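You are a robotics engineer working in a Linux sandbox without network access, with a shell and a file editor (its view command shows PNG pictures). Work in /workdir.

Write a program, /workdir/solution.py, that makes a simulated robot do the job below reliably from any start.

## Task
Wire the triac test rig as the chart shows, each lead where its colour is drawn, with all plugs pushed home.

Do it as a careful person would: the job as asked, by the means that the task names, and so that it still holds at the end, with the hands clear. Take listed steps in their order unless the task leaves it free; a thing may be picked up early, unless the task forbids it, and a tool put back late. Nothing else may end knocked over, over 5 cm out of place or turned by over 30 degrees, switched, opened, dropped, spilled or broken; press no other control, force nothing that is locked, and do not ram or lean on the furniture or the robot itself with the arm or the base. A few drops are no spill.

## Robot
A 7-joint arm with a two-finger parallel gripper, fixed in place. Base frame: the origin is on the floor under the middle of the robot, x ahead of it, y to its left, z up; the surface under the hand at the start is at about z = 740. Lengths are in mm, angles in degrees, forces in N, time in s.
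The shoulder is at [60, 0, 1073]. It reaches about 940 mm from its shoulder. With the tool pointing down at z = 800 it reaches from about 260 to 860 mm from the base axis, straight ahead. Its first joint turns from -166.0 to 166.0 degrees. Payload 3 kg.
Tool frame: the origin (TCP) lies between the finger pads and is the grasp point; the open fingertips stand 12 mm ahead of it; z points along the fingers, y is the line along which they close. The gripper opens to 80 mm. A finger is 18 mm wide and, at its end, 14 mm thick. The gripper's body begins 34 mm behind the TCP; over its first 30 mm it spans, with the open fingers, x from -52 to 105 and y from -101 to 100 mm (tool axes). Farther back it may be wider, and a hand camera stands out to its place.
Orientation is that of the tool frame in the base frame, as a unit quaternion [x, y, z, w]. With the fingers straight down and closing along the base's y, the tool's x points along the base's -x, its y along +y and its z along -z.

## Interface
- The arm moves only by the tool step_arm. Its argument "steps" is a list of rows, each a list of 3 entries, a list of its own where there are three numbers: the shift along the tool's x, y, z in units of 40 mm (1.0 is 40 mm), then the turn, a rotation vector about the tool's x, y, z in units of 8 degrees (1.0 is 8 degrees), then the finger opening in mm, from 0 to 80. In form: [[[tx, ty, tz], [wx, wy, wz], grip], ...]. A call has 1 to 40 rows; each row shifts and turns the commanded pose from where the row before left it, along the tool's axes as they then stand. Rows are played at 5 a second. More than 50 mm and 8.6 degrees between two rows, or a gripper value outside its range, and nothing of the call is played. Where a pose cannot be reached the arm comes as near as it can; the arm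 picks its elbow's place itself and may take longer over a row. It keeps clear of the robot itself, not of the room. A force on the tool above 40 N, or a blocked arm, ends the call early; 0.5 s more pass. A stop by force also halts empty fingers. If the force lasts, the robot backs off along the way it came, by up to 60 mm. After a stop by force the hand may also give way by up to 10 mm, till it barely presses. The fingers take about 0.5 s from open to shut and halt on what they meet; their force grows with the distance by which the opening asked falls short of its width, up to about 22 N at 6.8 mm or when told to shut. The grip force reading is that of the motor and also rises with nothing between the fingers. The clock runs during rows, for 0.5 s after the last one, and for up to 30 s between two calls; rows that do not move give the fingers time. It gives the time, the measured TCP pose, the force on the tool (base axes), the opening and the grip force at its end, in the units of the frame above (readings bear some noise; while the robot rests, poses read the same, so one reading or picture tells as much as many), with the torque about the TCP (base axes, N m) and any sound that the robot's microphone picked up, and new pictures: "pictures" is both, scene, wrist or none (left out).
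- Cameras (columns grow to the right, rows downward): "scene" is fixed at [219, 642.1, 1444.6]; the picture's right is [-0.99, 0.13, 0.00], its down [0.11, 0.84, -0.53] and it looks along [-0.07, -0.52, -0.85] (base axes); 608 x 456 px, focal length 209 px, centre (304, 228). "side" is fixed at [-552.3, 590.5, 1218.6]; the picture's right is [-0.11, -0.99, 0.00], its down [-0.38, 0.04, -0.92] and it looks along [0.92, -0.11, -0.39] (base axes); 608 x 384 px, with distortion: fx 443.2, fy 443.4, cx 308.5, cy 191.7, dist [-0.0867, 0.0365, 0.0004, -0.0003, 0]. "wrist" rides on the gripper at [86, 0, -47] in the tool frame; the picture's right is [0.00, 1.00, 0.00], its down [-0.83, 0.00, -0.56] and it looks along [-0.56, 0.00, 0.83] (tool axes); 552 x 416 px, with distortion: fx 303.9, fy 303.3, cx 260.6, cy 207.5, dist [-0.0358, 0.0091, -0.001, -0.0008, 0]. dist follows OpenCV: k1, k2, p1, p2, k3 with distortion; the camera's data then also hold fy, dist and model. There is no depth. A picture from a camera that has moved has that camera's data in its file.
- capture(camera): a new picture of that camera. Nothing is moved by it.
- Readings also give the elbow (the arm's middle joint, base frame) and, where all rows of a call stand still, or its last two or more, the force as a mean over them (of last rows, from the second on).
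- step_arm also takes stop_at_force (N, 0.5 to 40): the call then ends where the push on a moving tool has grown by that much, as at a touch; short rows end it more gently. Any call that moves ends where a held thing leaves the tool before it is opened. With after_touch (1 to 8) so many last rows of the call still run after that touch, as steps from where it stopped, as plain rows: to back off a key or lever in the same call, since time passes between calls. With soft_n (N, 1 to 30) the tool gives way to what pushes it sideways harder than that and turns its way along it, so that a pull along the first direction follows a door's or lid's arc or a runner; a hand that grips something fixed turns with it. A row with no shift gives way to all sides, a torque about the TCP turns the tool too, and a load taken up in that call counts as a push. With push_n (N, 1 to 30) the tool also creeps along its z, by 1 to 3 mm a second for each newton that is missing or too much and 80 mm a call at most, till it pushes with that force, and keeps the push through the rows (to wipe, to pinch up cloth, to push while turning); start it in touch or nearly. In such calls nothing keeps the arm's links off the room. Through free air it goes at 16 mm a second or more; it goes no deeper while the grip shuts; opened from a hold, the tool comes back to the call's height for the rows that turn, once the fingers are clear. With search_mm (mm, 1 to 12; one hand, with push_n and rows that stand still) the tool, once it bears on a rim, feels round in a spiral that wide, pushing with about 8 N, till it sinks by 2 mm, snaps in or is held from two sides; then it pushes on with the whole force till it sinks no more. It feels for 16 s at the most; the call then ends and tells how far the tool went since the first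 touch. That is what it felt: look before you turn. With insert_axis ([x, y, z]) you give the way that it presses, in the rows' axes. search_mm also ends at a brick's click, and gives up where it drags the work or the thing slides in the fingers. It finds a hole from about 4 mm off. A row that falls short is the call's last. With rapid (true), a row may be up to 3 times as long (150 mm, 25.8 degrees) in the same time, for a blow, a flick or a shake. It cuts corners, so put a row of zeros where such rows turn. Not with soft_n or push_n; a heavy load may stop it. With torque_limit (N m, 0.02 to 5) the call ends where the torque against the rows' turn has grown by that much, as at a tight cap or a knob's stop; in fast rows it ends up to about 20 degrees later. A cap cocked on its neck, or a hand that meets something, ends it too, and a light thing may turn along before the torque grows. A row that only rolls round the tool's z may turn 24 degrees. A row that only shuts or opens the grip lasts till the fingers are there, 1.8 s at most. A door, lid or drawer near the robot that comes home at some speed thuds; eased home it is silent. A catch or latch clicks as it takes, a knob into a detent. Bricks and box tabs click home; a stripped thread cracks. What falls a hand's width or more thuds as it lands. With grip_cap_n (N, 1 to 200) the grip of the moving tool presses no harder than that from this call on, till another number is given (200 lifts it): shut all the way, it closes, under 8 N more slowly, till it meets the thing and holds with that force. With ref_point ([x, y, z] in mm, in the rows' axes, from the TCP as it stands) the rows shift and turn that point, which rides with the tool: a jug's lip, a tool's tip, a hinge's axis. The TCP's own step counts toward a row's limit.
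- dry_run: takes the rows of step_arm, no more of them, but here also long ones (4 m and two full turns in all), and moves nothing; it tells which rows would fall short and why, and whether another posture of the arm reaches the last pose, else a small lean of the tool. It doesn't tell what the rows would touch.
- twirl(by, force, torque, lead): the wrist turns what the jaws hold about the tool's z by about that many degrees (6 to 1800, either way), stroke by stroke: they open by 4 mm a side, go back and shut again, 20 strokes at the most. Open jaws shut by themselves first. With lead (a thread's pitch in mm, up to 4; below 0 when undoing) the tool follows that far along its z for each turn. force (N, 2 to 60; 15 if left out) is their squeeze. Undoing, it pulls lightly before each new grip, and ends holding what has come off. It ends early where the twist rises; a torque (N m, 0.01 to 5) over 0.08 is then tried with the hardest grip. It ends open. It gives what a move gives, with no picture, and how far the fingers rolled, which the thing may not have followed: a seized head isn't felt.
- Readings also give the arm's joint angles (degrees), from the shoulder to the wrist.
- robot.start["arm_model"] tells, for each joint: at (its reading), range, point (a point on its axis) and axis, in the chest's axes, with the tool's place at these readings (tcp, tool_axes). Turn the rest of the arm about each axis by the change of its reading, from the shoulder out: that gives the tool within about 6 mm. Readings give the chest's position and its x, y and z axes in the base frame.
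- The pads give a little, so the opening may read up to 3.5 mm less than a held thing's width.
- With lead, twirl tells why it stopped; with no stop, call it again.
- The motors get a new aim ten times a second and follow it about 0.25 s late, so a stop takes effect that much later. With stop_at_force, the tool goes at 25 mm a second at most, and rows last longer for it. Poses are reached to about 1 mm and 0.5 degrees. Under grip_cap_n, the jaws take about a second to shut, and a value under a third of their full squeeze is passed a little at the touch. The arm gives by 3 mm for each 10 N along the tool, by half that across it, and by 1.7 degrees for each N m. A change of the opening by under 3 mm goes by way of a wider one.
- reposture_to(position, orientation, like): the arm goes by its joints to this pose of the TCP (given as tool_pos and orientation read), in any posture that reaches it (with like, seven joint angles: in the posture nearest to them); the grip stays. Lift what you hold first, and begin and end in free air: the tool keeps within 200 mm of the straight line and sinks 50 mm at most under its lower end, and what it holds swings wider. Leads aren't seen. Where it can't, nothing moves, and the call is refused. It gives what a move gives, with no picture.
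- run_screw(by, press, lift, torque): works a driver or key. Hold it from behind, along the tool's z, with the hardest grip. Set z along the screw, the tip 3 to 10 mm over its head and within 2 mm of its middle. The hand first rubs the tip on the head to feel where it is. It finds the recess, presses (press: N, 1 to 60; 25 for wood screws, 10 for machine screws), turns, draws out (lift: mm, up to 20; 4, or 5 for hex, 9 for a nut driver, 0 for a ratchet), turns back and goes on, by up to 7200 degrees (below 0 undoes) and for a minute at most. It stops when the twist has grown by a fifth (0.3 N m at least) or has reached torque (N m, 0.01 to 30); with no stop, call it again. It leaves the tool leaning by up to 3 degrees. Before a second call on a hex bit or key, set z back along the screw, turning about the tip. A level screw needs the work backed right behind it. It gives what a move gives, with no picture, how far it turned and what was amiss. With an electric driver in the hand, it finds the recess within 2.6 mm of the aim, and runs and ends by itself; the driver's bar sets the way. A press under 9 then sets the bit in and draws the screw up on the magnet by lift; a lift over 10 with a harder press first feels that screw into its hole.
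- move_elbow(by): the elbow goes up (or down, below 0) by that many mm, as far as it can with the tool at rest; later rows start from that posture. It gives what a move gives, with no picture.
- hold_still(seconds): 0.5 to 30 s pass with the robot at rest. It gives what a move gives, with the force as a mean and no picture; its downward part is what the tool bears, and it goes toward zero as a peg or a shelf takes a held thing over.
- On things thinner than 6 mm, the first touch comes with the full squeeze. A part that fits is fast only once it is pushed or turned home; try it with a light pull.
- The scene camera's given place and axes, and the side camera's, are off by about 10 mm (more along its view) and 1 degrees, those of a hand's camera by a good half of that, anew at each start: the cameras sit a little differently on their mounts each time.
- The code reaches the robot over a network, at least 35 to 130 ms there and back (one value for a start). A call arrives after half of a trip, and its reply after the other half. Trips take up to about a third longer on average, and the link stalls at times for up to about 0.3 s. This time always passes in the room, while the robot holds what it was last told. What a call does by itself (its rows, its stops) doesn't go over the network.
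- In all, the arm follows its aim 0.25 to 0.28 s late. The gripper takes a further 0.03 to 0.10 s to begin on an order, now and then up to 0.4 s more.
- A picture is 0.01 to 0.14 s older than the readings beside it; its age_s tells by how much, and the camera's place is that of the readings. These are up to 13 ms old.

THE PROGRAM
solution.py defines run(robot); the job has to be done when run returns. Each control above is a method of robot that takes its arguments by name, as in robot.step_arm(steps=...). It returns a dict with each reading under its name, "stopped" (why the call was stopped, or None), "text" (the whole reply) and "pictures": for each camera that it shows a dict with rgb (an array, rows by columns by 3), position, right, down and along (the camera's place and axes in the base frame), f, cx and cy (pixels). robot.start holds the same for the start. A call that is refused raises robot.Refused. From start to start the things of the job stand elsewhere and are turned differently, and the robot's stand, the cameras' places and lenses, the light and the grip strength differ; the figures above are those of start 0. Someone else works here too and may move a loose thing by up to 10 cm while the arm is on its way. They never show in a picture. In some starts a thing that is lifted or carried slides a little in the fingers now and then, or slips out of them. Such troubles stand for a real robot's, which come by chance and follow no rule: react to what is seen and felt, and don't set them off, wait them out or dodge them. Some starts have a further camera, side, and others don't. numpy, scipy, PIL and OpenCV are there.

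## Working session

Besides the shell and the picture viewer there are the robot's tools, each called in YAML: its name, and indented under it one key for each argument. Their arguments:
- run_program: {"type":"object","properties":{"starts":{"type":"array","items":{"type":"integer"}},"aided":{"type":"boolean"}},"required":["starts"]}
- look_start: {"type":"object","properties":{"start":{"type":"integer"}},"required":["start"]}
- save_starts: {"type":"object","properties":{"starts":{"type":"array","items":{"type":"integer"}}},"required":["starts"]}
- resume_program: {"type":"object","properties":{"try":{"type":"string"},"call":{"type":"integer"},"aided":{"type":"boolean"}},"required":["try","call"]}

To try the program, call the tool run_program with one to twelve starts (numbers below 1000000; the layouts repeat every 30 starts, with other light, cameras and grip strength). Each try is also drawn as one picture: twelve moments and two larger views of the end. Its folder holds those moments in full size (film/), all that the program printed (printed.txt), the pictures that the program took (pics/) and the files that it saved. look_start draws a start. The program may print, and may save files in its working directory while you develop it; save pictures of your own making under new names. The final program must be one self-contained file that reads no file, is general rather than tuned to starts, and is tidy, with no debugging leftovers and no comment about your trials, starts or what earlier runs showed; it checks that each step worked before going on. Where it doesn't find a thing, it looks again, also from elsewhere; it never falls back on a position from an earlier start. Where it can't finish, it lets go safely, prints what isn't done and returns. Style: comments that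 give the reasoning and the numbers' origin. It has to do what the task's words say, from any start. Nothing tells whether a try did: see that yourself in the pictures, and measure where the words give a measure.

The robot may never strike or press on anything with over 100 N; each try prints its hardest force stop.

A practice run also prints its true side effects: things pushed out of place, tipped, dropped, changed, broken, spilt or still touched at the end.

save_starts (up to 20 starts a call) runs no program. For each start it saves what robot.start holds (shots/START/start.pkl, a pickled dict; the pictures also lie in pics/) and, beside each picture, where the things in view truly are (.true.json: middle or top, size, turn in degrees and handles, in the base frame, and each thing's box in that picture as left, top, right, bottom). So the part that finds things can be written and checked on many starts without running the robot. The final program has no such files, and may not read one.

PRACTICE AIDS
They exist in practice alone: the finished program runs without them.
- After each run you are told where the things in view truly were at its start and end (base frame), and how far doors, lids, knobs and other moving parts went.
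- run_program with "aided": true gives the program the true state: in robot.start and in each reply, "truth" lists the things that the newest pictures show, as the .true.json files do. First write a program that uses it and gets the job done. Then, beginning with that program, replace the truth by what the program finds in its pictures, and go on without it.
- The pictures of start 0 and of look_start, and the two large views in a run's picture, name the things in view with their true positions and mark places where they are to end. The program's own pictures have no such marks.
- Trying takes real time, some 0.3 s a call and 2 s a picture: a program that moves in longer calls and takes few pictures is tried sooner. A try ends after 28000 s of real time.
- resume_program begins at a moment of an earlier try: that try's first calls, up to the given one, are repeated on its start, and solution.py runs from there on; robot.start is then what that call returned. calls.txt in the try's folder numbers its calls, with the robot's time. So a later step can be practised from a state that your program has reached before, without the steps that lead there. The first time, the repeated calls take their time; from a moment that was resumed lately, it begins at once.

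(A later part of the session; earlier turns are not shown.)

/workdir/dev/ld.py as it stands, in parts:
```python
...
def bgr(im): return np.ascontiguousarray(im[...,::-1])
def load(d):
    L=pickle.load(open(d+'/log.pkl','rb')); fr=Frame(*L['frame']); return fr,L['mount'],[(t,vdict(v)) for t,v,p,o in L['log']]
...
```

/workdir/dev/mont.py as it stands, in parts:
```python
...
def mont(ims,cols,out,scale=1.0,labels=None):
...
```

View /workdir/v/m.png

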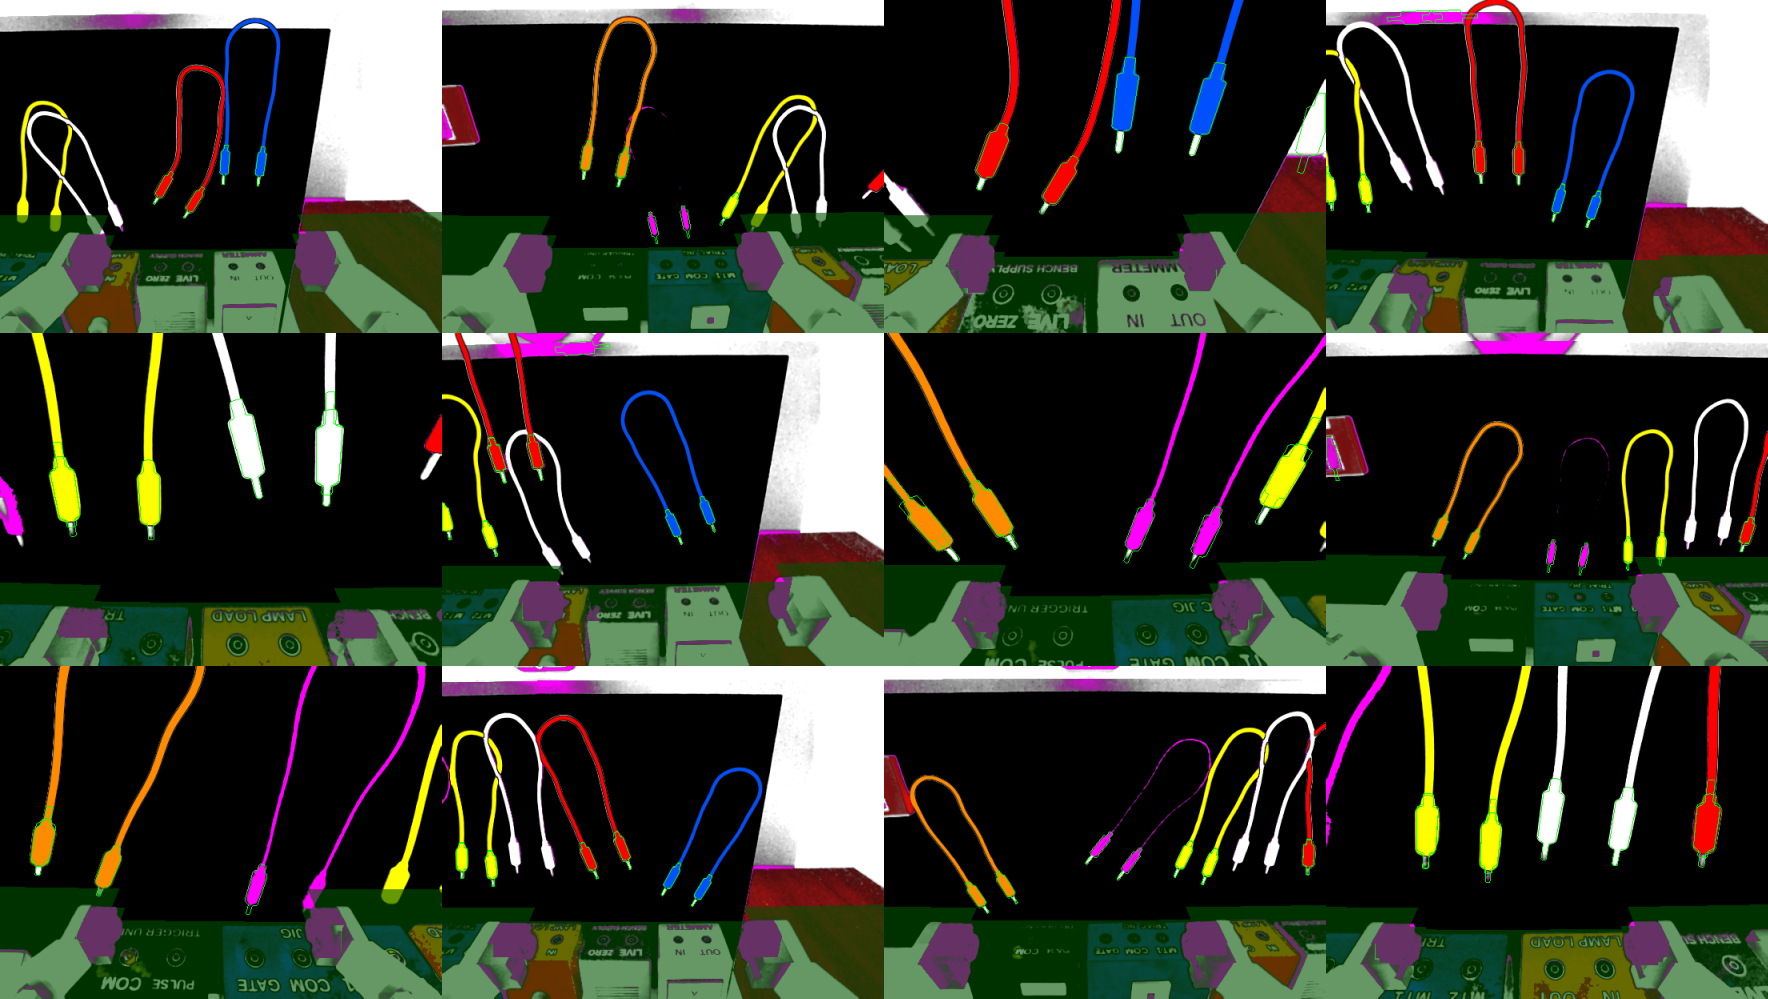

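```bash
cd /workdir && ls -la . src dev runs && wc -l src/*.py dev/*.py && cat src/a_geom.py src/b_rig.py
```

```text
.:
total 52
drwxr-xr-x  9 agent agent  4096 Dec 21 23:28 .
drwxr-xr-x 22 root  root   4096 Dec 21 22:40 ..
drwxr-xr-x  2 agent agent  4096 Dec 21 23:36 dev
drwxr-xr-x  2 agent agent  4096 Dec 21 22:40 pics
drwxr-xr-x 13 agent agent  4096 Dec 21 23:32 runs
drwxr-xr-x 32 agent agent  4096 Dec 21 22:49 shots
-rw-r--r--  1 agent agent 13986 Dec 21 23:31 solution.py
drwxr-xr-x  2 agent agent  4096 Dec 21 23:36 src
drwxr-xr-x  3 agent agent  4096 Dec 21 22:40 start0
drwxr-xr-x  2 agent agent  4096 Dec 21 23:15 v

dev:
total 72
drwxr-xr-x 2 agent agent 4096 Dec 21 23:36 .
drwxr-xr-x 9 agent agent 4096 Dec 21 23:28 ..
-rw-r--r-- 1 agent agent 3210 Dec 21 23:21 ba.py
-rw-r--r-- 1 agent agent 2558 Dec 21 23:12 base.py
-rw-r--r-- 1 agent agent  521 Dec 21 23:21 cal0.pkl
-rw-r--r-- 1 agent agent 1513 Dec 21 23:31 collect.py
-rw-r--r-- 1 agent agent 1224 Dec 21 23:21 exp.py
-rw-r--r-- 1 agent agent 1674 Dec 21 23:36 ld.py
-rw-r--r-- 1 agent agent  794 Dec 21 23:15 mont.py
-rw-r--r-- 1 agent agent 1057 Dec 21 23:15 t1.py
-rw-r--r-- 1 agent agent 2945 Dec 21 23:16 t2.py
-rw-r--r-- 1 agent agent 1640 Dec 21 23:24 t3.py
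-rw-r--r-- 1 agent agent 2190 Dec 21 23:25 t4.py
-rw-r--r-- 1 agent agent  910 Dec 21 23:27 t5.py
-rw-r--r-- 1 agent agent  314 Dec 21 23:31 t6.py
-rw-r--r-- 1 agent agent 1374 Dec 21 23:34 t7.py
-rw-r--r-- 1 agent agent 1241 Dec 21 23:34 t8.py
-rw-r--r-- 1 agent agent 1518 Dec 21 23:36 t9.py

runs:
total 52
drwxr-xr-x 13 agent agent 4096 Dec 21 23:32 .
drwxr-xr-x  9 agent agent 4096 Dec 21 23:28 ..
drwxr-xr-x  3 agent agent 4096 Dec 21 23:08 003_start14
drwxr-xr-x  4 agent agent 4096 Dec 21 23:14 004_start0
drwxr-xr-x  4 agent agent 4096 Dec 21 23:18 005_start0
drwxr-xr-x  4 agent agent 4096 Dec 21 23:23 006_start0
drwxr-xr-x  4 agent agent 4096 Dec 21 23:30 007_start23
drwxr-xr-x  4 agent agent 4096 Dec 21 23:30 007_start4
drwxr-xr-x  4 agent agent 4096 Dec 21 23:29 007_start5
drwxr-xr-x  4 agent agent 4096 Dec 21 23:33 008_start4
drwxr-xr-x  4 agent agent 4096 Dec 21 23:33 008_start5
drwxr-xr-x  4 agent agent 4096 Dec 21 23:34 008_start6
drwxr-xr-x  4 agent agent 4096 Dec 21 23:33 008_start8

src:
total 44
drwxr-xr-x 2 agent agent  4096 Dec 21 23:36 .
drwxr-xr-x 9 agent agent  4096 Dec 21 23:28 ..
-rw-r--r-- 1 agent agent  5076 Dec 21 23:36 a_geom.py
-rw-r--r-- 1 agent agent  5111 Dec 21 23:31 b_rig.py
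-rw-r--r-- 1 agent agent 13081 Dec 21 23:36 c_see.py
-rw-r--r-- 1 agent agent  2346 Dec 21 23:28 e_arm.py
  130 src/a_geom.py
  100 src/b_rig.py
  252 src/c_see.py
   61 src/e_arm.py
   55 dev/ba.py
   58 dev/base.py
   28 dev/collect.py
   19 dev/exp.py
   31 dev/ld.py
   12 dev/mont.py
   23 dev/t1.py
   56 dev/t2.py
   28 dev/t3.py
   38 dev/t4.py
   13 dev/t5.py
    5 dev/t6.py
   20 dev/t7.py
   22 dev/t8.py
   27 dev/t9.py
  978 total
import copy
import itertools

import cv2
import numpy as np
from scipy.ndimage import median_filter
from scipy.optimize import least_squares, linear_sum_assignment
from scipy.spatial.transform import Rotation

X, Y, Z = np.eye(3)

# The rig, as measured in calibrated hand-camera pictures. Rig frame: origin on the bench under
# the middle of the row of sockets, x to the right, y into the boxes, z up.
BENCH_Z = 740.0                  # base frame; a first guess from the task's text
SOCKET_X = np.cumsum([0, 40, 66, 40, 66, 40, 66, 40, 40, 40, 66, 40]) - 272.0
SOCKET_Z = 35.0
BOX_HALF_ROW, BOX_DEPTH, BOX_HEIGHT = 298.0, 110.0, 70.0
# Middle, width and (log R/G, log B/G) of the tops of supply, lamp load, jig and trigger unit.
BOX_TOPS = [(-146, 92, (0.0, 0.08)), (-40, 92, (0.72, -0.28)),
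            (106, 172, (-0.42, 0.30)), (252, 92, (-0.38, -0.42))]


class GiveUp(Exception):
    """The job cannot go on."""


def unit(v):
    return v / np.linalg.norm(v, axis=-1, keepdims=True)


def wrap(angle):
    return (angle + 180.0) % 360.0 - 180.0


def direction(heading, pitch=0.0):
    """Unit vector; heading 0 points at the boxes, positive headings to the left."""
    h, p = np.radians(heading), np.radians(pitch)
    return np.array([-np.sin(h) * np.cos(p), np.cos(h) * np.cos(p), np.sin(p)])


def heading_of(v):
    return np.degrees(np.arctan2(-v[0], v[1]))


def tool_axes(heading, tilt):
    """Fingers down and leaning ahead by tilt, closing across the heading, camera behind."""
    z = direction(heading, tilt - 90.0)
    y = direction(heading + 90.0)
    return np.array([np.cross(y, z), y, z]).T


def grid(origin, u, v, us, vs):
    """Points origin + a u + b v; a runs along the columns, b along the rows."""
    return origin + us[None, :, None] * u + vs[:, None, None] * v


def peak(scores):
    """Best score and its (column, row), refined by a parabola through its neighbours."""
    r, c = np.unravel_index(scores.argmax(), scores.shape)
    place = []
    for line, i in ((scores[r], c), (scores[:, c], r)):
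        bend = line[i - 1] - 2 * line[i] + line[i + 1] if 0 < i < len(line) - 1 else 0.0
        place.append(i + (0.5 * (line[i - 1] - line[i + 1]) / bend if bend < 0 else 0.0))
    return scores[r, c], np.array(place)


class Frame:
    """A level frame inside the base frame."""

    def __init__(self, origin=(0.0, 0.0, 0.0), turn=0.0):
        self.origin, self.turn = np.array(origin, float), turn
        self.axes = Rotation.from_euler('z', turn, degrees=True).as_matrix()

    def inward(self, p):
        return (np.asarray(p, float) - self.origin) @ self.axes

    def outward(self, p):
        return self.origin + np.asarray(p, float) @ self.axes.T


class View:
    """A picture with its camera's lens, place and axes (columns: right, down, along)."""

    def __init__(self, picture):
        self.rgb = np.asarray(picture['rgb'])
        self.pos = np.array(picture['position'], float)
        axes = np.array([picture[k] for k in ('right', 'down', 'along')], float).T
        self.axes = Rotation.from_matrix(axes).as_matrix()
        self.focal = np.array([picture['f'], picture.get('fy', picture['f'])], float)
        self.centre = np.array([picture['cx'], picture['cy']]) - 0.5   # to pixel middles
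        self.dist = np.array(picture.get('dist', np.zeros(5)), float)

    def seen_in(self, frame, mount=np.zeros(6)):
        """The same view in another frame, with the camera's mounting error taken out."""
        view = copy.copy(self)
        view.pos = frame.inward(self.pos + self.axes @ mount[:3])
        view.axes = (frame.axes.T @ self.axes
                     @ Rotation.from_rotvec(np.radians(mount[3:])).as_matrix())
        return view

    def project(self, points):
        """Pixels of points; those behind or far beside the camera land outside the picture."""
        q = (points - self.pos) @ self.axes
        n = q[..., :2] / np.maximum(q[..., 2:], 1e-3)
        x, y = n[..., 0], n[..., 1]
        r2 = np.minimum(x * x + y * y, 4.0)
        k1, k2, p1, p2, k3 = self.dist
        gain = 1 + r2 * (k1 + r2 * (k2 + r2 * k3))
        bent = np.stack([x * gain + 2 * p1 * x * y + p2 * (r2 + 2 * x * x),
                         y * gain + p1 * (r2 + 2 * y * y) + 2 * p2 * x * y], -1)
        return np.clip(bent * self.focal + self.centre, -9999, 9999)

    def shows(self, points, margin=0):
        px = self.project(points)
        return ((px >= margin) & (px < np.array(self.rgb.shape[1::-1]) - margin)).all(-1)

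    def sample(self, points, image=None):
        """The picture, or an image of its size, at a grid of points; 0 outside it."""
        px = self.project(points).astype(np.float32)
        image = self.rgb if image is None else image
        return cv2.remap(image, px[..., 0], px[..., 1], cv2.INTER_LINEAR)

    def grey(self):
        return self.rgb.astype(np.float32).mean(-1)


def chroma(rgb):
    """(log R/G, log B/G): blind to shade, and a colour cast only shifts it."""
    log = np.log(np.asarray(rgb, np.float32) + 4.0)
    return log[..., [0, 2]] - log[..., 1:2]


# ---------------------------------------------------------------------------- finding the rig

def guess_rig(views):
    """Rig frame, to some 30 mm and 10 degrees, from the colours of the boxes' tops."""
    cell = 8.0
    span = np.arange(-1200.0, 1201.0, cell)
    plane = grid(Z * (BENCH_Z + BOX_HEIGHT), X, Y, span, span)
    likeness = np.zeros(plane.shape[:2] + (len(BOX_TOPS),), np.float32)
    for view in views:
        seen, shown = chroma(view.sample(plane)), view.shows(plane)
        for k, (_, _, colour) in enumerate(BOX_TOPS):
            likeness[..., k] += shown * np.exp(-((seen - colour) ** 2).sum(-1) / (2 * 0.17 ** 2))
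    likeness /= len(views)
    middle, best = (len(span) - 1) / 2, (0.0, None)
    for turn in np.arange(-180.0, 180.0, 3.0):
        turned = cv2.warpAffine(likeness, cv2.getRotationMatrix2D((middle, middle), turn, 1),
                                plane.shape[:2])
        # A product, so that all four tops have to be there; the sockets face the robot.
        score = (span > 250)[:, None] * 1.0
        for k, (x, width, _) in enumerate(BOX_TOPS):
            mean = cv2.blur(turned[..., k], (int(width / cell) | 1, int(BOX_DEPTH / cell) | 1))
            score = score * (0.03 + np.roll(mean, (-round(BOX_DEPTH / 2 / cell),
                                                   -round(x / cell)), (0, 1)))
        row, column = np.unravel_index(score.argmax(), score.shape)
        if score[row, column] > best[0]:
            origin = Frame(turn=turn).outward([span[column], span[row], BENCH_Z])
            best = (score[row, column], Frame(origin, turn))
    return best[1]


def ring_match(image, cell):
    """Likeness to a socket: pale rings of radius 7.6 and 2.75 mm with dark metal between."""
    span = np.arange(-round(8.5 / cell), round(8.5 / cell) + 1) * cell
    r = np.hypot(*np.meshgrid(span, span))
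    pattern = np.exp(-((r - 7.6) / 0.8) ** 2) + 0.6 * np.exp(-((r - 2.75) / 0.7) ** 2)
    score = cv2.matchTemplate(image, pattern.astype(np.float32), cv2.TM_CCOEFF_NORMED,
                              mask=(r < 8.4).astype(np.float32))
    return np.where(np.abs(score) <= 1.0, score, 0.0)


def find_socket_row(view):
    """(socket, pixel) of the sockets in a picture whose rig frame is only a guess."""
    grey = view.grey()
    xs, ys, zs = np.arange(-400, 400, 0.5), np.arange(-120, 120, 1.0), np.arange(-17, 18) * 0.5
    score = np.array([ring_match(view.sample(grid(Y * y + Z * SOCKET_Z, X, Z, xs, zs), grey),
                                 0.5)[0] for y in ys])
    rows, columns = np.nonzero((score > 0.6) & (score == cv2.dilate(score, np.ones((15, 31)))))
    rings = np.c_[xs[17 + columns], ys[rows], np.full(len(rows), SOCKET_Z)]
    # Try two rings as two sockets far apart. The camera's mounting error scales the row by up
    # to a tenth. The row has stretches of four sockets that look alike, so ask for eight.
    best = []
    for left, right in itertools.permutations(rings, 2):
        for i, j in itertools.product(range(3), range(9, 12)):
            along = (right - left) / (SOCKET_X[j] - SOCKET_X[i])
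            if abs(np.linalg.norm(along) - 1) < 0.1 and abs(along[1]) < 0.4 * along[0]:
                row = left + (SOCKET_X - SOCKET_X[i])[:, None] * along
                gaps = np.linalg.norm(row[:, None] - rings, axis=-1)
                found = [(k, view.project(rings[g.argmin()])) for k, g in enumerate(gaps)
                         if g.min() < 4]
                best = max(best, found, key=len)
    return best if len(best) >= 8 else []


def socket_place(k):
    return np.array([SOCKET_X[k], 0.0, SOCKET_Z])


def spot_sockets(view, reach):
    """(socket, pixel) of each socket that is seen within reach mm of where it is expected."""
    cell, grey, found = 0.25, view.grey(), []
    span = np.arange(-round((8.5 + reach) / cell), round((8.5 + reach) / cell) + 1) * cell
    for k in range(len(SOCKET_X)):
        score = ring_match(view.sample(grid(socket_place(k), X, Z, span, span), grey), cell)
        match, place = peak(score)
        dx, dz = (place - (len(score) - 1) / 2) * cell
        point = socket_place(k) + dx * X + dz * Z
        if match > 0.78 and view.shows(point, 14):
            found.append((k, view.project(point)))
    return found


def adjust(sightings, frame, mount):
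    """Fit the rig frame and the hand camera's mounting error to all sockets seen so far.

    Returns both, and the median misfit in pixels."""
    def misfit(p):
        rig = Frame(p[:3], p[3])
        return np.concatenate([(view.seen_in(rig, p[4:]).project(
            np.array([socket_place(k) for k, _ in found])) - [px for _, px in found]).ravel()
            for view, found in sightings])

    def cost(p):
        # Rings are found to 0.3 px; the task gives the mounting error as about 5 mm, 0.6 degrees.
        return np.r_[misfit(p) / 0.3, p[4:7] / 7.0, p[7:] / 0.7, (p[2] - BENCH_Z) / 5.0]

    p = least_squares(cost, np.r_[frame.origin, frame.turn, mount], loss='soft_l1',
                      x_scale='jac').x
    return Frame(p[:3], p[3]), p[4:], np.median(np.abs(misfit(p)))
```

```bash
cd /workdir && cat src/c_see.py src/e_arm.py dev/ld.py dev/collect.py dev/t9.py dev/mont.py
```

```text
# ------------------------------------------------------------------------------ seeing colours

# (log R/G, log B/G) of the leads, less that of the bench's green, which takes out the camera's
# colour cast. White and black are the same grey and are told apart by their brightness.
LEADS = {'red': (1.32, 0.06), 'orange': (1.02, -0.66), 'yellow': (0.45, -1.10),
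         'blue': (-0.22, 0.76), 'white': (0.27, 0.14), 'black': (0.27, 0.14)}
BENCH_CHROMA = np.array([-0.29, -0.16])
BENCH_LEFT, BENCH_FRONT = -335.0, -288.0        # the bench's edges in the rig frame
FINGER_HALF, FINGER_THICK, FINGER_TIP = 9.0, 14.0, 12.0     # from the task's text


def ramp(value, low, high):
    return np.clip((value - low) / (high - low), 0.0, 1.0)


def mix_of(colour):
    """Shares of R, G and B, in which a blend of two colours lies on the line between them."""
    rgb = np.exp(np.insert(colour, 1, 0.0, axis=-1)) * [0.75, 1.0, 0.85]
    return rgb / rgb.sum(-1, keepdims=True)


class Sight:
    """A hand-camera picture in the rig frame, sorted into bench and the leads' colours.

    share[colour] is how much of each pixel has that colour, thing how much is not bench, and
    valid is false where the fingers or the boxes are in the way."""

    def __init__(self, view, tool_pos, tool_frame, opening):
        self.view, self.tool_pos, self.tool_frame = view, tool_pos, tool_frame
        rows, columns = np.indices(view.rgb.shape[:2])
        lens = np.array([[view.focal[0], 0, view.centre[0]], [0, view.focal[1], view.centre[1]],
                         [0, 0, 1]])
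        flat = cv2.undistortPoints(np.stack([columns, rows], -1).reshape(-1, 1, 2).astype(float),
                                   lens, view.dist).reshape(rows.shape + (2,))
        self.rays = unit(np.dstack([flat, np.ones(rows.shape)])) @ view.axes.T
        landing = view.pos - self.rays * (view.pos[2] / np.minimum(self.rays[..., 2:], -1e-3))
        self.fingers = self.finger_mask(opening)
        self.valid = ~self.fingers & (landing[..., 1] < -1.0)
        on_bench = self.valid & (landing[..., 0] > BENCH_LEFT) & (landing[..., 1] > BENCH_FRONT)
        self.sort_colours(on_bench)

    def finger_mask(self, opening):
        eye, rays = (self.view.pos - self.tool_pos) @ self.tool_frame, self.rays @ self.tool_frame
        hidden = np.zeros(rays.shape[:2], bool)
        for x in (-FINGER_HALF - 3, 0.0, FINGER_HALF + 3):
            at = eye + rays * ((x - eye[0]) / np.minimum(rays[..., :1], -1e-3))
            hidden |= (at[..., 2] < FINGER_TIP + 2) & (np.abs(at[..., 1]) > opening / 2 - 1.5)
        return hidden

    def sort_colours(self, on_bench):
        rgb = cv2.GaussianBlur(self.view.rgb.astype(np.float32), (0, 0), 0.6)
        colour, light = chroma(rgb), np.log(rgb[..., 1] + 4.0)
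        green = on_bench & (np.abs(colour - BENCH_CHROMA).max(-1) < 0.2)
        bench = np.median(colour[green], 0) if green.sum() > 2000 else BENCH_CHROMA
        green = (on_bench & (np.abs(colour - bench).max(-1) < 0.08)).astype(np.float32) + 1e-4
        # The hand shades the bench, so brightness is measured against the bench nearby.
        light = light - cv2.blur(light * green, (91, 91)) / cv2.blur(green, (91, 91))
        offset = mix_of(colour - bench) - mix_of(np.zeros(2))
        blend, miss = {}, {}
        for name, lead in LEADS.items():
            line = mix_of(np.array(lead)) - mix_of(np.zeros(2))
            blend[name] = offset @ line / (line @ line)
            miss[name] = np.linalg.norm(offset - np.clip(blend[name], 0, 1.5)[..., None] * line, axis=-1)
        hues = [name for name in LEADS if name not in ('white', 'black')]
        nearest = np.min([miss[name] for name in hues], 0)
        self.share = {name: (ramp(blend[name], 0.25, 0.65) * (miss[name] <= nearest)
                             ).astype(np.float32) for name in hues}
        tinted = np.max(list(self.share.values()), 0)
        # A blurred edge of red or orange on green looks grey too.
        grey = (ramp(blend['white'], 0.35, 0.75) * (1 - ramp(miss['white'], 0.04, 0.07))
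                * (1 - cv2.dilate(tinted, np.ones((3, 3)))))
        self.share['white'] = (grey * ramp(light, -0.45, -0.15)).astype(np.float32)
        self.share['black'] = (grey * ramp(-light, 0.35, 0.6)).astype(np.float32)
        self.thing = np.maximum(tinted, grey).astype(np.float32)

    def at(self, points, image):
        """An image of this picture at a grid of points; 0 where they are not seen."""
        return self.view.sample(points, image * self.valid)

    def covers(self, points):
        return self.at(points, np.float32(1.0)) > 0.99


def read_chart(view):
    """The lead's colour for each socket, or None if the chart is not clearly read.

    The chart leans behind the boxes and shows the sockets as a row of dots, spaced like the real
    ones at three quarters of the size. From each dot a line of the lead's colour runs down over
    plain paper."""
    xs, ups = np.arange(-350.0, 400.0), np.arange(-80.0, 30.0)
    sheet = grid(np.array([0.0, 197.0, 224.0]), X, direction(0, 68.7), xs, ups)
    image = view.sample(sheet).astype(np.float32)
    best = (0.0, None)
    for slope, row in itertools.product((-0.03, 0.0, 0.03), range(20, len(ups) - 20, 3)):
        band = cv2.warpAffine(image, np.array([[1, 0, 0], [slope, 1, row - 6 - slope * len(xs) / 2]]),
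                              (len(xs), 12), flags=cv2.INTER_LINEAR | cv2.WARP_INVERSE_MAP)
        line = np.log(band.mean(0) + 4.0)
        # The paper is the middle value of the 25 mm around; the lines are 6 mm wide.
        ink = line - median_filter(line, (25, 1))
        strength = np.convolve(np.minimum(np.abs(ink).max(-1), 0.4), np.ones(7) / 7, 'same')
        for scale in np.arange(0.69, 0.81, 0.004):
            dots = np.round(SOCKET_X * scale).astype(int)
            middles = np.arange(20 - dots[0], len(xs) - 20 - dots[-1])[:, None] + dots
            score = (strength[middles] - np.maximum(strength[middles - 12], strength[middles + 12]))
            if score.mean(1).max() > best[0]:
                best = (score.mean(1).max(), ink[middles[score.mean(1).argmax()]])
    if best[0] < 0.2:
        return None
    # Log R, G, B of the printed lines against the paper.
    printed = {'red': (-0.1, -1.1, -1.1), 'orange': (0.05, -0.5, -1.1), 'yellow': (0.0, -0.2, -1.1),
               'blue': (-1.1, -0.75, -0.1), 'white': (0.0, 0.0, 0.0), 'black': (-1.3, -1.3, -1.3)}
    names = 2 * list(printed)
    cost = np.linalg.norm(best[1][:, None] - [printed[name] for name in names], axis=-1)
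    _, chosen = linear_sum_assignment(cost)
    wiring = [names[i] for i in chosen]
    read_chart.debug = best
    return wiring if wiring == [names[i] for i in cost.argmin(1)] else None


# -------------------------------------------------------------------------------- seeing plugs

# A plug's parts as (from, to, radius) along its axis from the middle of its barrel.
BARREL, SLEEVE, PIN, TAIL = (-15.0, 15.0, 6.0), (-24.0, -15.0, 3.0), (15.0, 32.0, 2.0), (-36.0, -24.0, 2.0)


class Plug:
    """A plug of some colour: the middle of its barrel, and the axis toward its pin."""

    def __init__(self, colour, centre, axis, fit=0.0):
        self.colour, self.centre, self.axis, self.fit = colour, centre, axis, fit

    @property
    def heading(self):
        return heading_of(self.axis)

    @property
    def pitch(self):
        return np.degrees(np.arcsin(self.axis[2]))

    def point(self, along):
        return self.centre + along * self.axis

    def miss(self, eye, rays, part):
        """By how many mm the rays from eye pass outside a part; below 0 where they hit it."""
        start, end, radius = part
        offset = eye - self.centre
        slope = rays @ self.axis
        across = rays - slope[..., None] * self.axis
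        sine = np.maximum(np.linalg.norm(across, axis=-1), 1e-3)
        nearest = -(across @ offset) / sine ** 2
        aside = np.abs(np.cross(self.axis, across) @ offset) / sine
        beyond = np.abs(offset @ self.axis + nearest * slope - (start + end) / 2) - (end - start) / 2
        chord = np.sqrt(np.maximum(radius ** 2 - aside ** 2, 0.0))
        return np.maximum(aside - radius, beyond * sine - np.abs(slope) * chord)


def fit_plug(sights, plug, pose, spread, masks=None):
    """Fit a plug's outline to its colour in the pictures.

    pose(p) is the plug for the numbers p, which are about 0 give or take spread. The result's
    fit is the share of its barrel that shows the colour, less that of the rim around it."""
    data = []
    for i, sight in enumerate(sights):
        own = sight.share[plug.colour]
        near = np.minimum(plug.miss(sight.view.pos, sight.rays, BARREL),
                          plug.miss(sight.view.pos, sight.rays, SLEEVE)) < 7.0
        # Another lead may lie over the plug, so its pixels tell nothing.
        others = np.max([s for name, s in sight.share.items() if name != plug.colour], 0)
        use = near & (sight.valid if masks is None else masks[i]) & (others < 0.5)
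        stride = 1 + use.sum() // 2500
        pixel = np.linalg.norm(plug.centre - sight.view.pos) / sight.view.focal[0]
        data.append((sight.view.pos, sight.rays[use][::stride], own[use][::stride], pixel))

    def misfit(p, blur):
        model, errors = pose(p), []
        for eye, rays, own, pixel in data:
            def cover(*parts):
                miss = np.min([model.miss(eye, rays, part) for part in parts], 0)
                return ramp(-miss, -blur * pixel, blur * pixel)
            # Barrel and sleeve must show the colour; pin and cable may.
            must = cover(BARREL, SLEEVE)
            errors.append(own - np.clip(own, must, np.maximum(must, cover(PIN, TAIL))))
        return np.concatenate(errors + [p / spread])

    p = np.zeros(len(spread))
    for blur in (4.0, 1.3):
        p = least_squares(misfit, p, args=(blur,), x_scale=spread, diff_step=None, max_nfev=15,
                          ftol=1e-3).x
    model = pose(p)
    inner, rim = [np.zeros(1)], [np.zeros(1)]
    for eye, rays, own, _ in data:
        miss = model.miss(eye, rays, BARREL)
        inner.append(own[miss < -0.5])
        rim.append(own[(miss > 1.5) & (miss < 4.0)])
    model.fit = np.concatenate(inner).mean() - np.concatenate(rim).mean()
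    return model


def fit_lying(sights, plug):
    """Refine a plug on the bench. Its height and pitch are free where two pictures tell them."""
    def pose(p):
        return Plug(plug.colour, plug.centre + p[:3], direction(plug.heading + p[3], plug.pitch + p[4]))
    free = 1.0 if len(sights) > 1 else 0.01
    return fit_plug(sights, plug, pose, np.array([5.0, 5.0, 2.0 * free, 10.0, 4.0 * free]))


def plug_pattern(heading):
    """Weights, at 1 mm a cell, that respond to a barrel with its sleeve and cable behind it."""
    x, y = np.meshgrid(np.arange(-42, 43), np.arange(-42, 43))
    ahead = direction(heading)
    along, aside = x * ahead[0] + y * ahead[1], np.abs(x * ahead[1] - y * ahead[0])
    zones = [(1.0, (np.abs(along) < 14) & (aside < 5)),
             (-0.7, (np.abs(along) < 14) & (aside > 9.5) & (aside < 13)),
             (-0.3, (np.abs(along) > 20) & (np.abs(along) < 26) & (aside > 4) & (aside < 7)),
             (0.2, (along < -18) & (along > -25) & (aside < 3)),
             (-0.2, (along > 18) & (along < 25) & (aside < 3)),
             (0.3, (along < -32) & (along > -41) & (aside < 6)),
             (-0.15, (along > 33) & (along < 41) & (aside < 6))]
    return sum(weight * zone / zone.sum() for weight, zone in zones).astype(np.float32)


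PLUG_PATTERNS = {heading: plug_pattern(heading) for heading in range(-180, 180, 8)}


def find_plugs(sight, colour):
    """The plugs of a colour that lie on the bench in a picture."""
    xs, ys = np.arange(-420.0, 480.0), np.arange(-350.0, 45.0)
    plan = sight.at(grid(Z * BARREL[2], X, Y, xs, ys), sight.share[colour])
    # Only barrels are thick: a cable fills less than half of a 9 mm square.
    thick = cv2.blur(plan, (9, 9))
    plugs = []
    for _ in range(6):
        row, column = np.unravel_index(thick.argmax(), thick.shape)
        if thick[row, column] < 0.7:
            break
        patch = cv2.getRectSubPix(plan, (117, 117), (float(column), float(row)))
        score, place, heading = max(
            (peak(cv2.matchTemplate(patch, pattern, cv2.TM_CCORR)) + (heading,)
             for heading, pattern in PLUG_PATTERNS.items()), key=lambda found: found[0])
        centre = np.array([xs[column] + place[0] - 16, ys[row] + place[1] - 16, BARREL[2]])
        cv2.circle(thick, (int(column), int(row)), 6, 0, -1)
        if score > 0.6:
            plug = fit_lying([sight], Plug(colour, centre, direction(heading)))
            ends = [np.round(plug.point(s)[:2] - [xs[0], ys[0]]).astype(int).tolist() for s in (-16, 16)]
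            cv2.line(thick, *ends, 0, 13)
            whole = sight.covers(np.array([[plug.point(-20), plug.point(16)]])).all()
            if plug.fit > 0.6 and whole:
                plug.score = score
                plugs.append(plug)
    return plugs


# ------------------------------------------------------------------------------------ the arm

SHOULDER = np.array([60.0, 0.0, 1073.0])
CAMERA_AT = np.array([86.0, 0.0, -47.0])        # tool frame, from the task's text
CAMERA_ALONG = np.array([-0.56, 0.0, 0.83])
STILL = [[0.0, 0.0, 0.0], [0.0, 0.0, 0.0]]


class Arm:
    """Moves the tool and takes hand-camera pictures, all in the rig frame."""

    def __init__(self, robot):
        self.robot, self.reply = robot, robot.start
        self.frame, self.mount = Frame(), np.zeros(6)
        self.grip = 80.0

    @property
    def pos(self):
        return self.frame.inward(self.reply['tool_pos'])

    @property
    def axes(self):
        return self.frame.axes.T @ Rotation.from_quat(self.reply['orientation']).as_matrix()

    def rows(self, poses, step):
        """Rows that go straight from the measured pose through poses, step mm at a time."""
        rows, pos, axes = [], self.pos, self.axes
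        for goal, goal_axes in poses:
            turn = Rotation.from_matrix(axes.T @ goal_axes).as_rotvec()
            n = int(max(np.linalg.norm(goal - pos) / step, np.degrees(np.linalg.norm(turn)) / 7)) + 1
            for _ in range(n):
                rows.append([(axes.T @ (goal - pos) / n / 40).tolist(),
                             (np.degrees(turn) / n / 8).tolist(), self.grip])
                axes = axes @ Rotation.from_rotvec(turn / n).as_matrix()
            pos = goal
        return rows

    def play(self, rows, **options):
        """Play rows; False if the robot stopped them early."""
        for first in range(0, len(rows), 40):
            self.reply = self.robot.step_arm(steps=rows[first:first + 40], **options)
            if self.reply['stopped']:
                return False
        return True

    def move(self, *poses, step=40.0, **options):
        return self.play(self.rows(poses, step) + [STILL + [self.grip]], **options)

    def raw_view(self):
        return View(self.robot.capture(camera='wrist')['pictures']['wrist'])

    def view(self):
        return self.raw_view().seen_in(self.frame, self.mount)


def looking_at(point, heading, tilt, distance):
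    """Tool pose that has point in the middle of the hand camera's picture."""
    axes = tool_axes(heading, tilt)
    return point - axes @ (CAMERA_AT + distance * CAMERA_ALONG), axes
import sys,pickle,json,glob,os; sys.path.insert(0,'/workdir/dev')
from mont import *
def lib():
    ns={}
    for f in sorted(glob.glob('/workdir/src/[a-z]_*.py')): exec(compile(open(f).read(),f,'exec'),ns)
    return ns
globals().update({k:v for k,v in lib().items() if not k.startswith('__')})
np.set_printoptions(suppress=True,linewidth=170,precision=2)
def vfile(p):
    d=json.load(open(p[:-4]+'.json')); d['rgb']=cv2.imread(p)[...,::-1].copy(); return View(d)
def vdict(d):
    v=View.__new__(View); v.__dict__.update(d); return v
def bgr(im): return np.ascontiguousarray(im[...,::-1])
def load(d):
    L=pickle.load(open(d+'/log.pkl','rb')); fr=Frame(*L['frame']); return fr,L['mount'],[(t,vdict(v)) for t,v,p,o in L['log']]
PAL={'red':(0,0,255),'orange':(0,140,255),'yellow':(0,255,255),'blue':(255,80,0),'white':(255,255,255),'black':(255,0,255)}
def paint(s):
    im=np.zeros(s.view.rgb.shape,np.float32)+s.thing[...,None]*70
    for n,c in PAL.items(): im=im*(1-s.share[n][...,None])+s.share[n][...,None]*np.array(c)
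    im[~s.valid]=im[~s.valid]*.4+(0,50,0)
    return im.astype(np.uint8)
def outline(im,s,p,col=(0,255,0),k=1):
    m=np.min([p.miss(s.view.pos,s.rays,q) for q in (BARREL,SLEEVE,PIN)],0).astype(np.float32)
    if k>1: m=cv2.resize(m,None,fx=k,fy=k,interpolation=cv2.INTER_LINEAR)
    cs,_=cv2.findContours((m<0).astype(np.uint8),cv2.RETR_LIST,cv2.CHAIN_APPROX_NONE); cv2.drawContours(im,cs,-1,col,1); return im
def truth(st):
    T={}
    for c in ['scene','side','wrist']:
        for t in json.load(open(f'/workdir/shots/{int(st)%30}/pics/000_{c}.true.json'))['things']:
            if 'plug' in t['name']: T[tuple(t['centre'])]=t
    return T

import pickle
def note(*a): print(*a,file=open('note.txt','a'))
def run(robot):
    arm=Arm(robot); log=[]
    arm.frame=guess_rig([View(p) for p in robot.start['pictures'].values()])
    def go(pose,tag):
        ok=arm.move(pose)
        v=arm.raw_view(); log.append((tag,v,arm.reply['tool_pos'],arm.reply['orientation']))
        note(tag,(arm.pos-pose[0]).round(1),arm.reply['stopped'],arm.reply['joint angles'],arm.reply['elbow'])
        return v
    v=go((np.array([0,-170,220.]),tool_axes(0,15)),'wide')
    sight=[]
    def add(v,found=None):
        found=found or spot_sockets(v.seen_in(arm.frame,arm.mount),15)
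        if found: sight.append((v,found))
        arm.frame,arm.mount,m=adjust(sight,arm.frame,arm.mount)
        note('  ',len(found),arm.frame.origin.round(1),round(arm.frame.turn,2),arm.mount.round(2),round(m,2))
    add(v,find_socket_row(v.seen_in(arm.frame)))
    for x,h,t,d in [(-170,35,15,210),(-150,0,15,170),(0,-35,10,190),(60,35,0,170),(190,0,15,150),(190,-35,10,200)]:
        add(go(looking_at(np.array([x,0,SOCKET_Z]),h,t,d),'cal'))
    go((np.array([60,-110,310.]),tool_axes(0,28)),'chart')
    go((np.array([-60,-110,310.]),tool_axes(0,28)),'chart')
    for x in (-190,190):
        go(looking_at(np.array([x,-150,0.]),0,-12,320),'survey')
    for x in (200,0,-200):
        go(looking_at(np.array([x,-110,0.]),0,0,160),'close')
    pickle.dump(dict(frame=(arm.frame.origin,arm.frame.turn),mount=arm.mount,log=[(t,v.__dict__,p,o) for t,v,p,o in log]),open('log.pkl','wb'))
from ld import *
import time
ims=[];E=[]
for d in sorted(glob.glob('/workdir/runs/008*'))+['/workdir/runs/007_start23']:
    L=pickle.load(open(d+'/log.pkl','rb')); fr,mount,log=load(d); st=d.split('start')[1]; T=truth(st)
    for t,v in log: v.centre=v.centre-.5
    S=[(v,spot_sockets(v.seen_in(fr,mount),4)) for t,v in log]; S=[s for s in S if s[1]]
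    fr,mount,e=adjust(S,fr,mount); print(st,fr.origin,e)
    for (t,v),(_,_,p,o) in zip(log,L['log']):
        w=v.seen_in(fr,mount)
        if t=='chart':
            t0=time.time(); r=read_chart(w); print(r and ' '.join(x[:3] for x in r),round(read_chart.debug[0],2),round(time.time()-t0,1))
            E.append(read_chart.debug[1])
        if t in('survey','close'):
            t0=time.time()
            s=Sight(w,fr.inward(p),fr.axes.T@Rotation.from_quat(o).as_matrix(),80); im=paint(s); out=''
            t1=time.time()
            for c in LEADS:
                for q in find_plugs(s,c):
                    outline(im,s,q)
                    mid=fr.outward(q.point(4)); k=min(T,key=lambda k:np.linalg.norm(mid-k))
                    e=(q.point(4)-fr.inward(k)); out+=f' {c[:3]} {q.score:.2f} {q.fit:.2f}'
                    if c!='orange': out+=f' ({e@q.axis:.1f},{e@np.cross(Z,q.axis):.1f},{wrap(q.heading-T[k]["yaw"]+fr.turn):.0f})'
            ims.append(im)
            if st in('4','5'): print(t,round(t1-t0,1),round(time.time()-t1,1),out)
print(np.median(E,0).T)
mont([ims[i] for i in (0,1,4,5,8,10,12,16,17,20,21,23)],4,'/workdir/v/m.png',.8)
import sys,cv2,numpy as np
def mont(ims,cols,out,scale=1.0,labels=None):
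    ims=[cv2.imread(i) if isinstance(i,str) else i for i in ims]
    ims=[cv2.resize(i,None,fx=scale,fy=scale,interpolation=cv2.INTER_CUBIC if scale>1 else cv2.INTER_AREA) for i in ims]
    H=max(i.shape[0] for i in ims);W=max(i.shape[1] for i in ims)
    ims=[cv2.copyMakeBorder(i,0,H-i.shape[0],0,W-i.shape[1],0) for i in ims]
    if labels:
        for i,l in zip(ims,labels): cv2.putText(i,str(l),(4,16),0,0.5,(0,255,255),1)
    while len(ims)%cols: ims.append(np.zeros_like(ims[0]))
    cv2.imwrite(out,np.vstack([np.hstack(ims[j:j+cols]) for j in range(0,len(ims),cols)]))
if __name__=='__main__':
    mont(sys.argv[4:],int(sys.argv[2]),sys.argv[1],float(sys.argv[3]),[s.split('/')[-1][:-4] for s in sys.argv[4:]])
```

View /workdir/start0/pics/000_side.png

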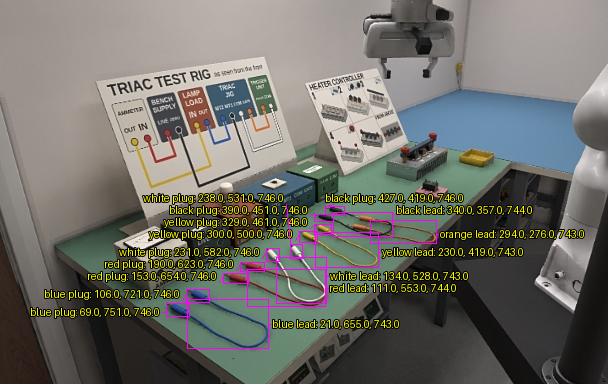

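```bash
cd /workdir && ls runs/008_start4 runs/008_start4/pics | head -60; cd dev && python - <<'E'
from ld import *
ims=[]
for d in sorted(glob.glob('/workdir/runs/008*')):
    fr,mount,log=load(d)
    ims+=[bgr(v.rgb) for t,v in log if t in('survey',)]+[bgr(v.rgb) for t,v in log if t=='close'][1:2]
mont(ims,3,'/workdir/v/m.png',1)
E
```

```text
runs/008_start4:
calls.txt
film
film.png
log.pkl
note.txt
pics
printed.txt
solution.py

runs/008_start4/pics:
000_scene.json
000_scene.png
000_side.json
000_side.png
000_wrist.json
000_wrist.png
002_wrist.json
002_wrist.png
005_wrist.json
005_wrist.png
007_wrist.json
007_wrist.png
009_wrist.json
009_wrist.png
012_wrist.json
012_wrist.png
014_wrist.json
014_wrist.png
016_wrist.json
016_wrist.png
019_wrist.json
019_wrist.png
021_wrist.json
021_wrist.png
023_wrist.json
023_wrist.png
026_wrist.json
026_wrist.png
028_wrist.json
028_wrist.png
030_wrist.json
030_wrist.png
033_wrist.json
033_wrist.png
```

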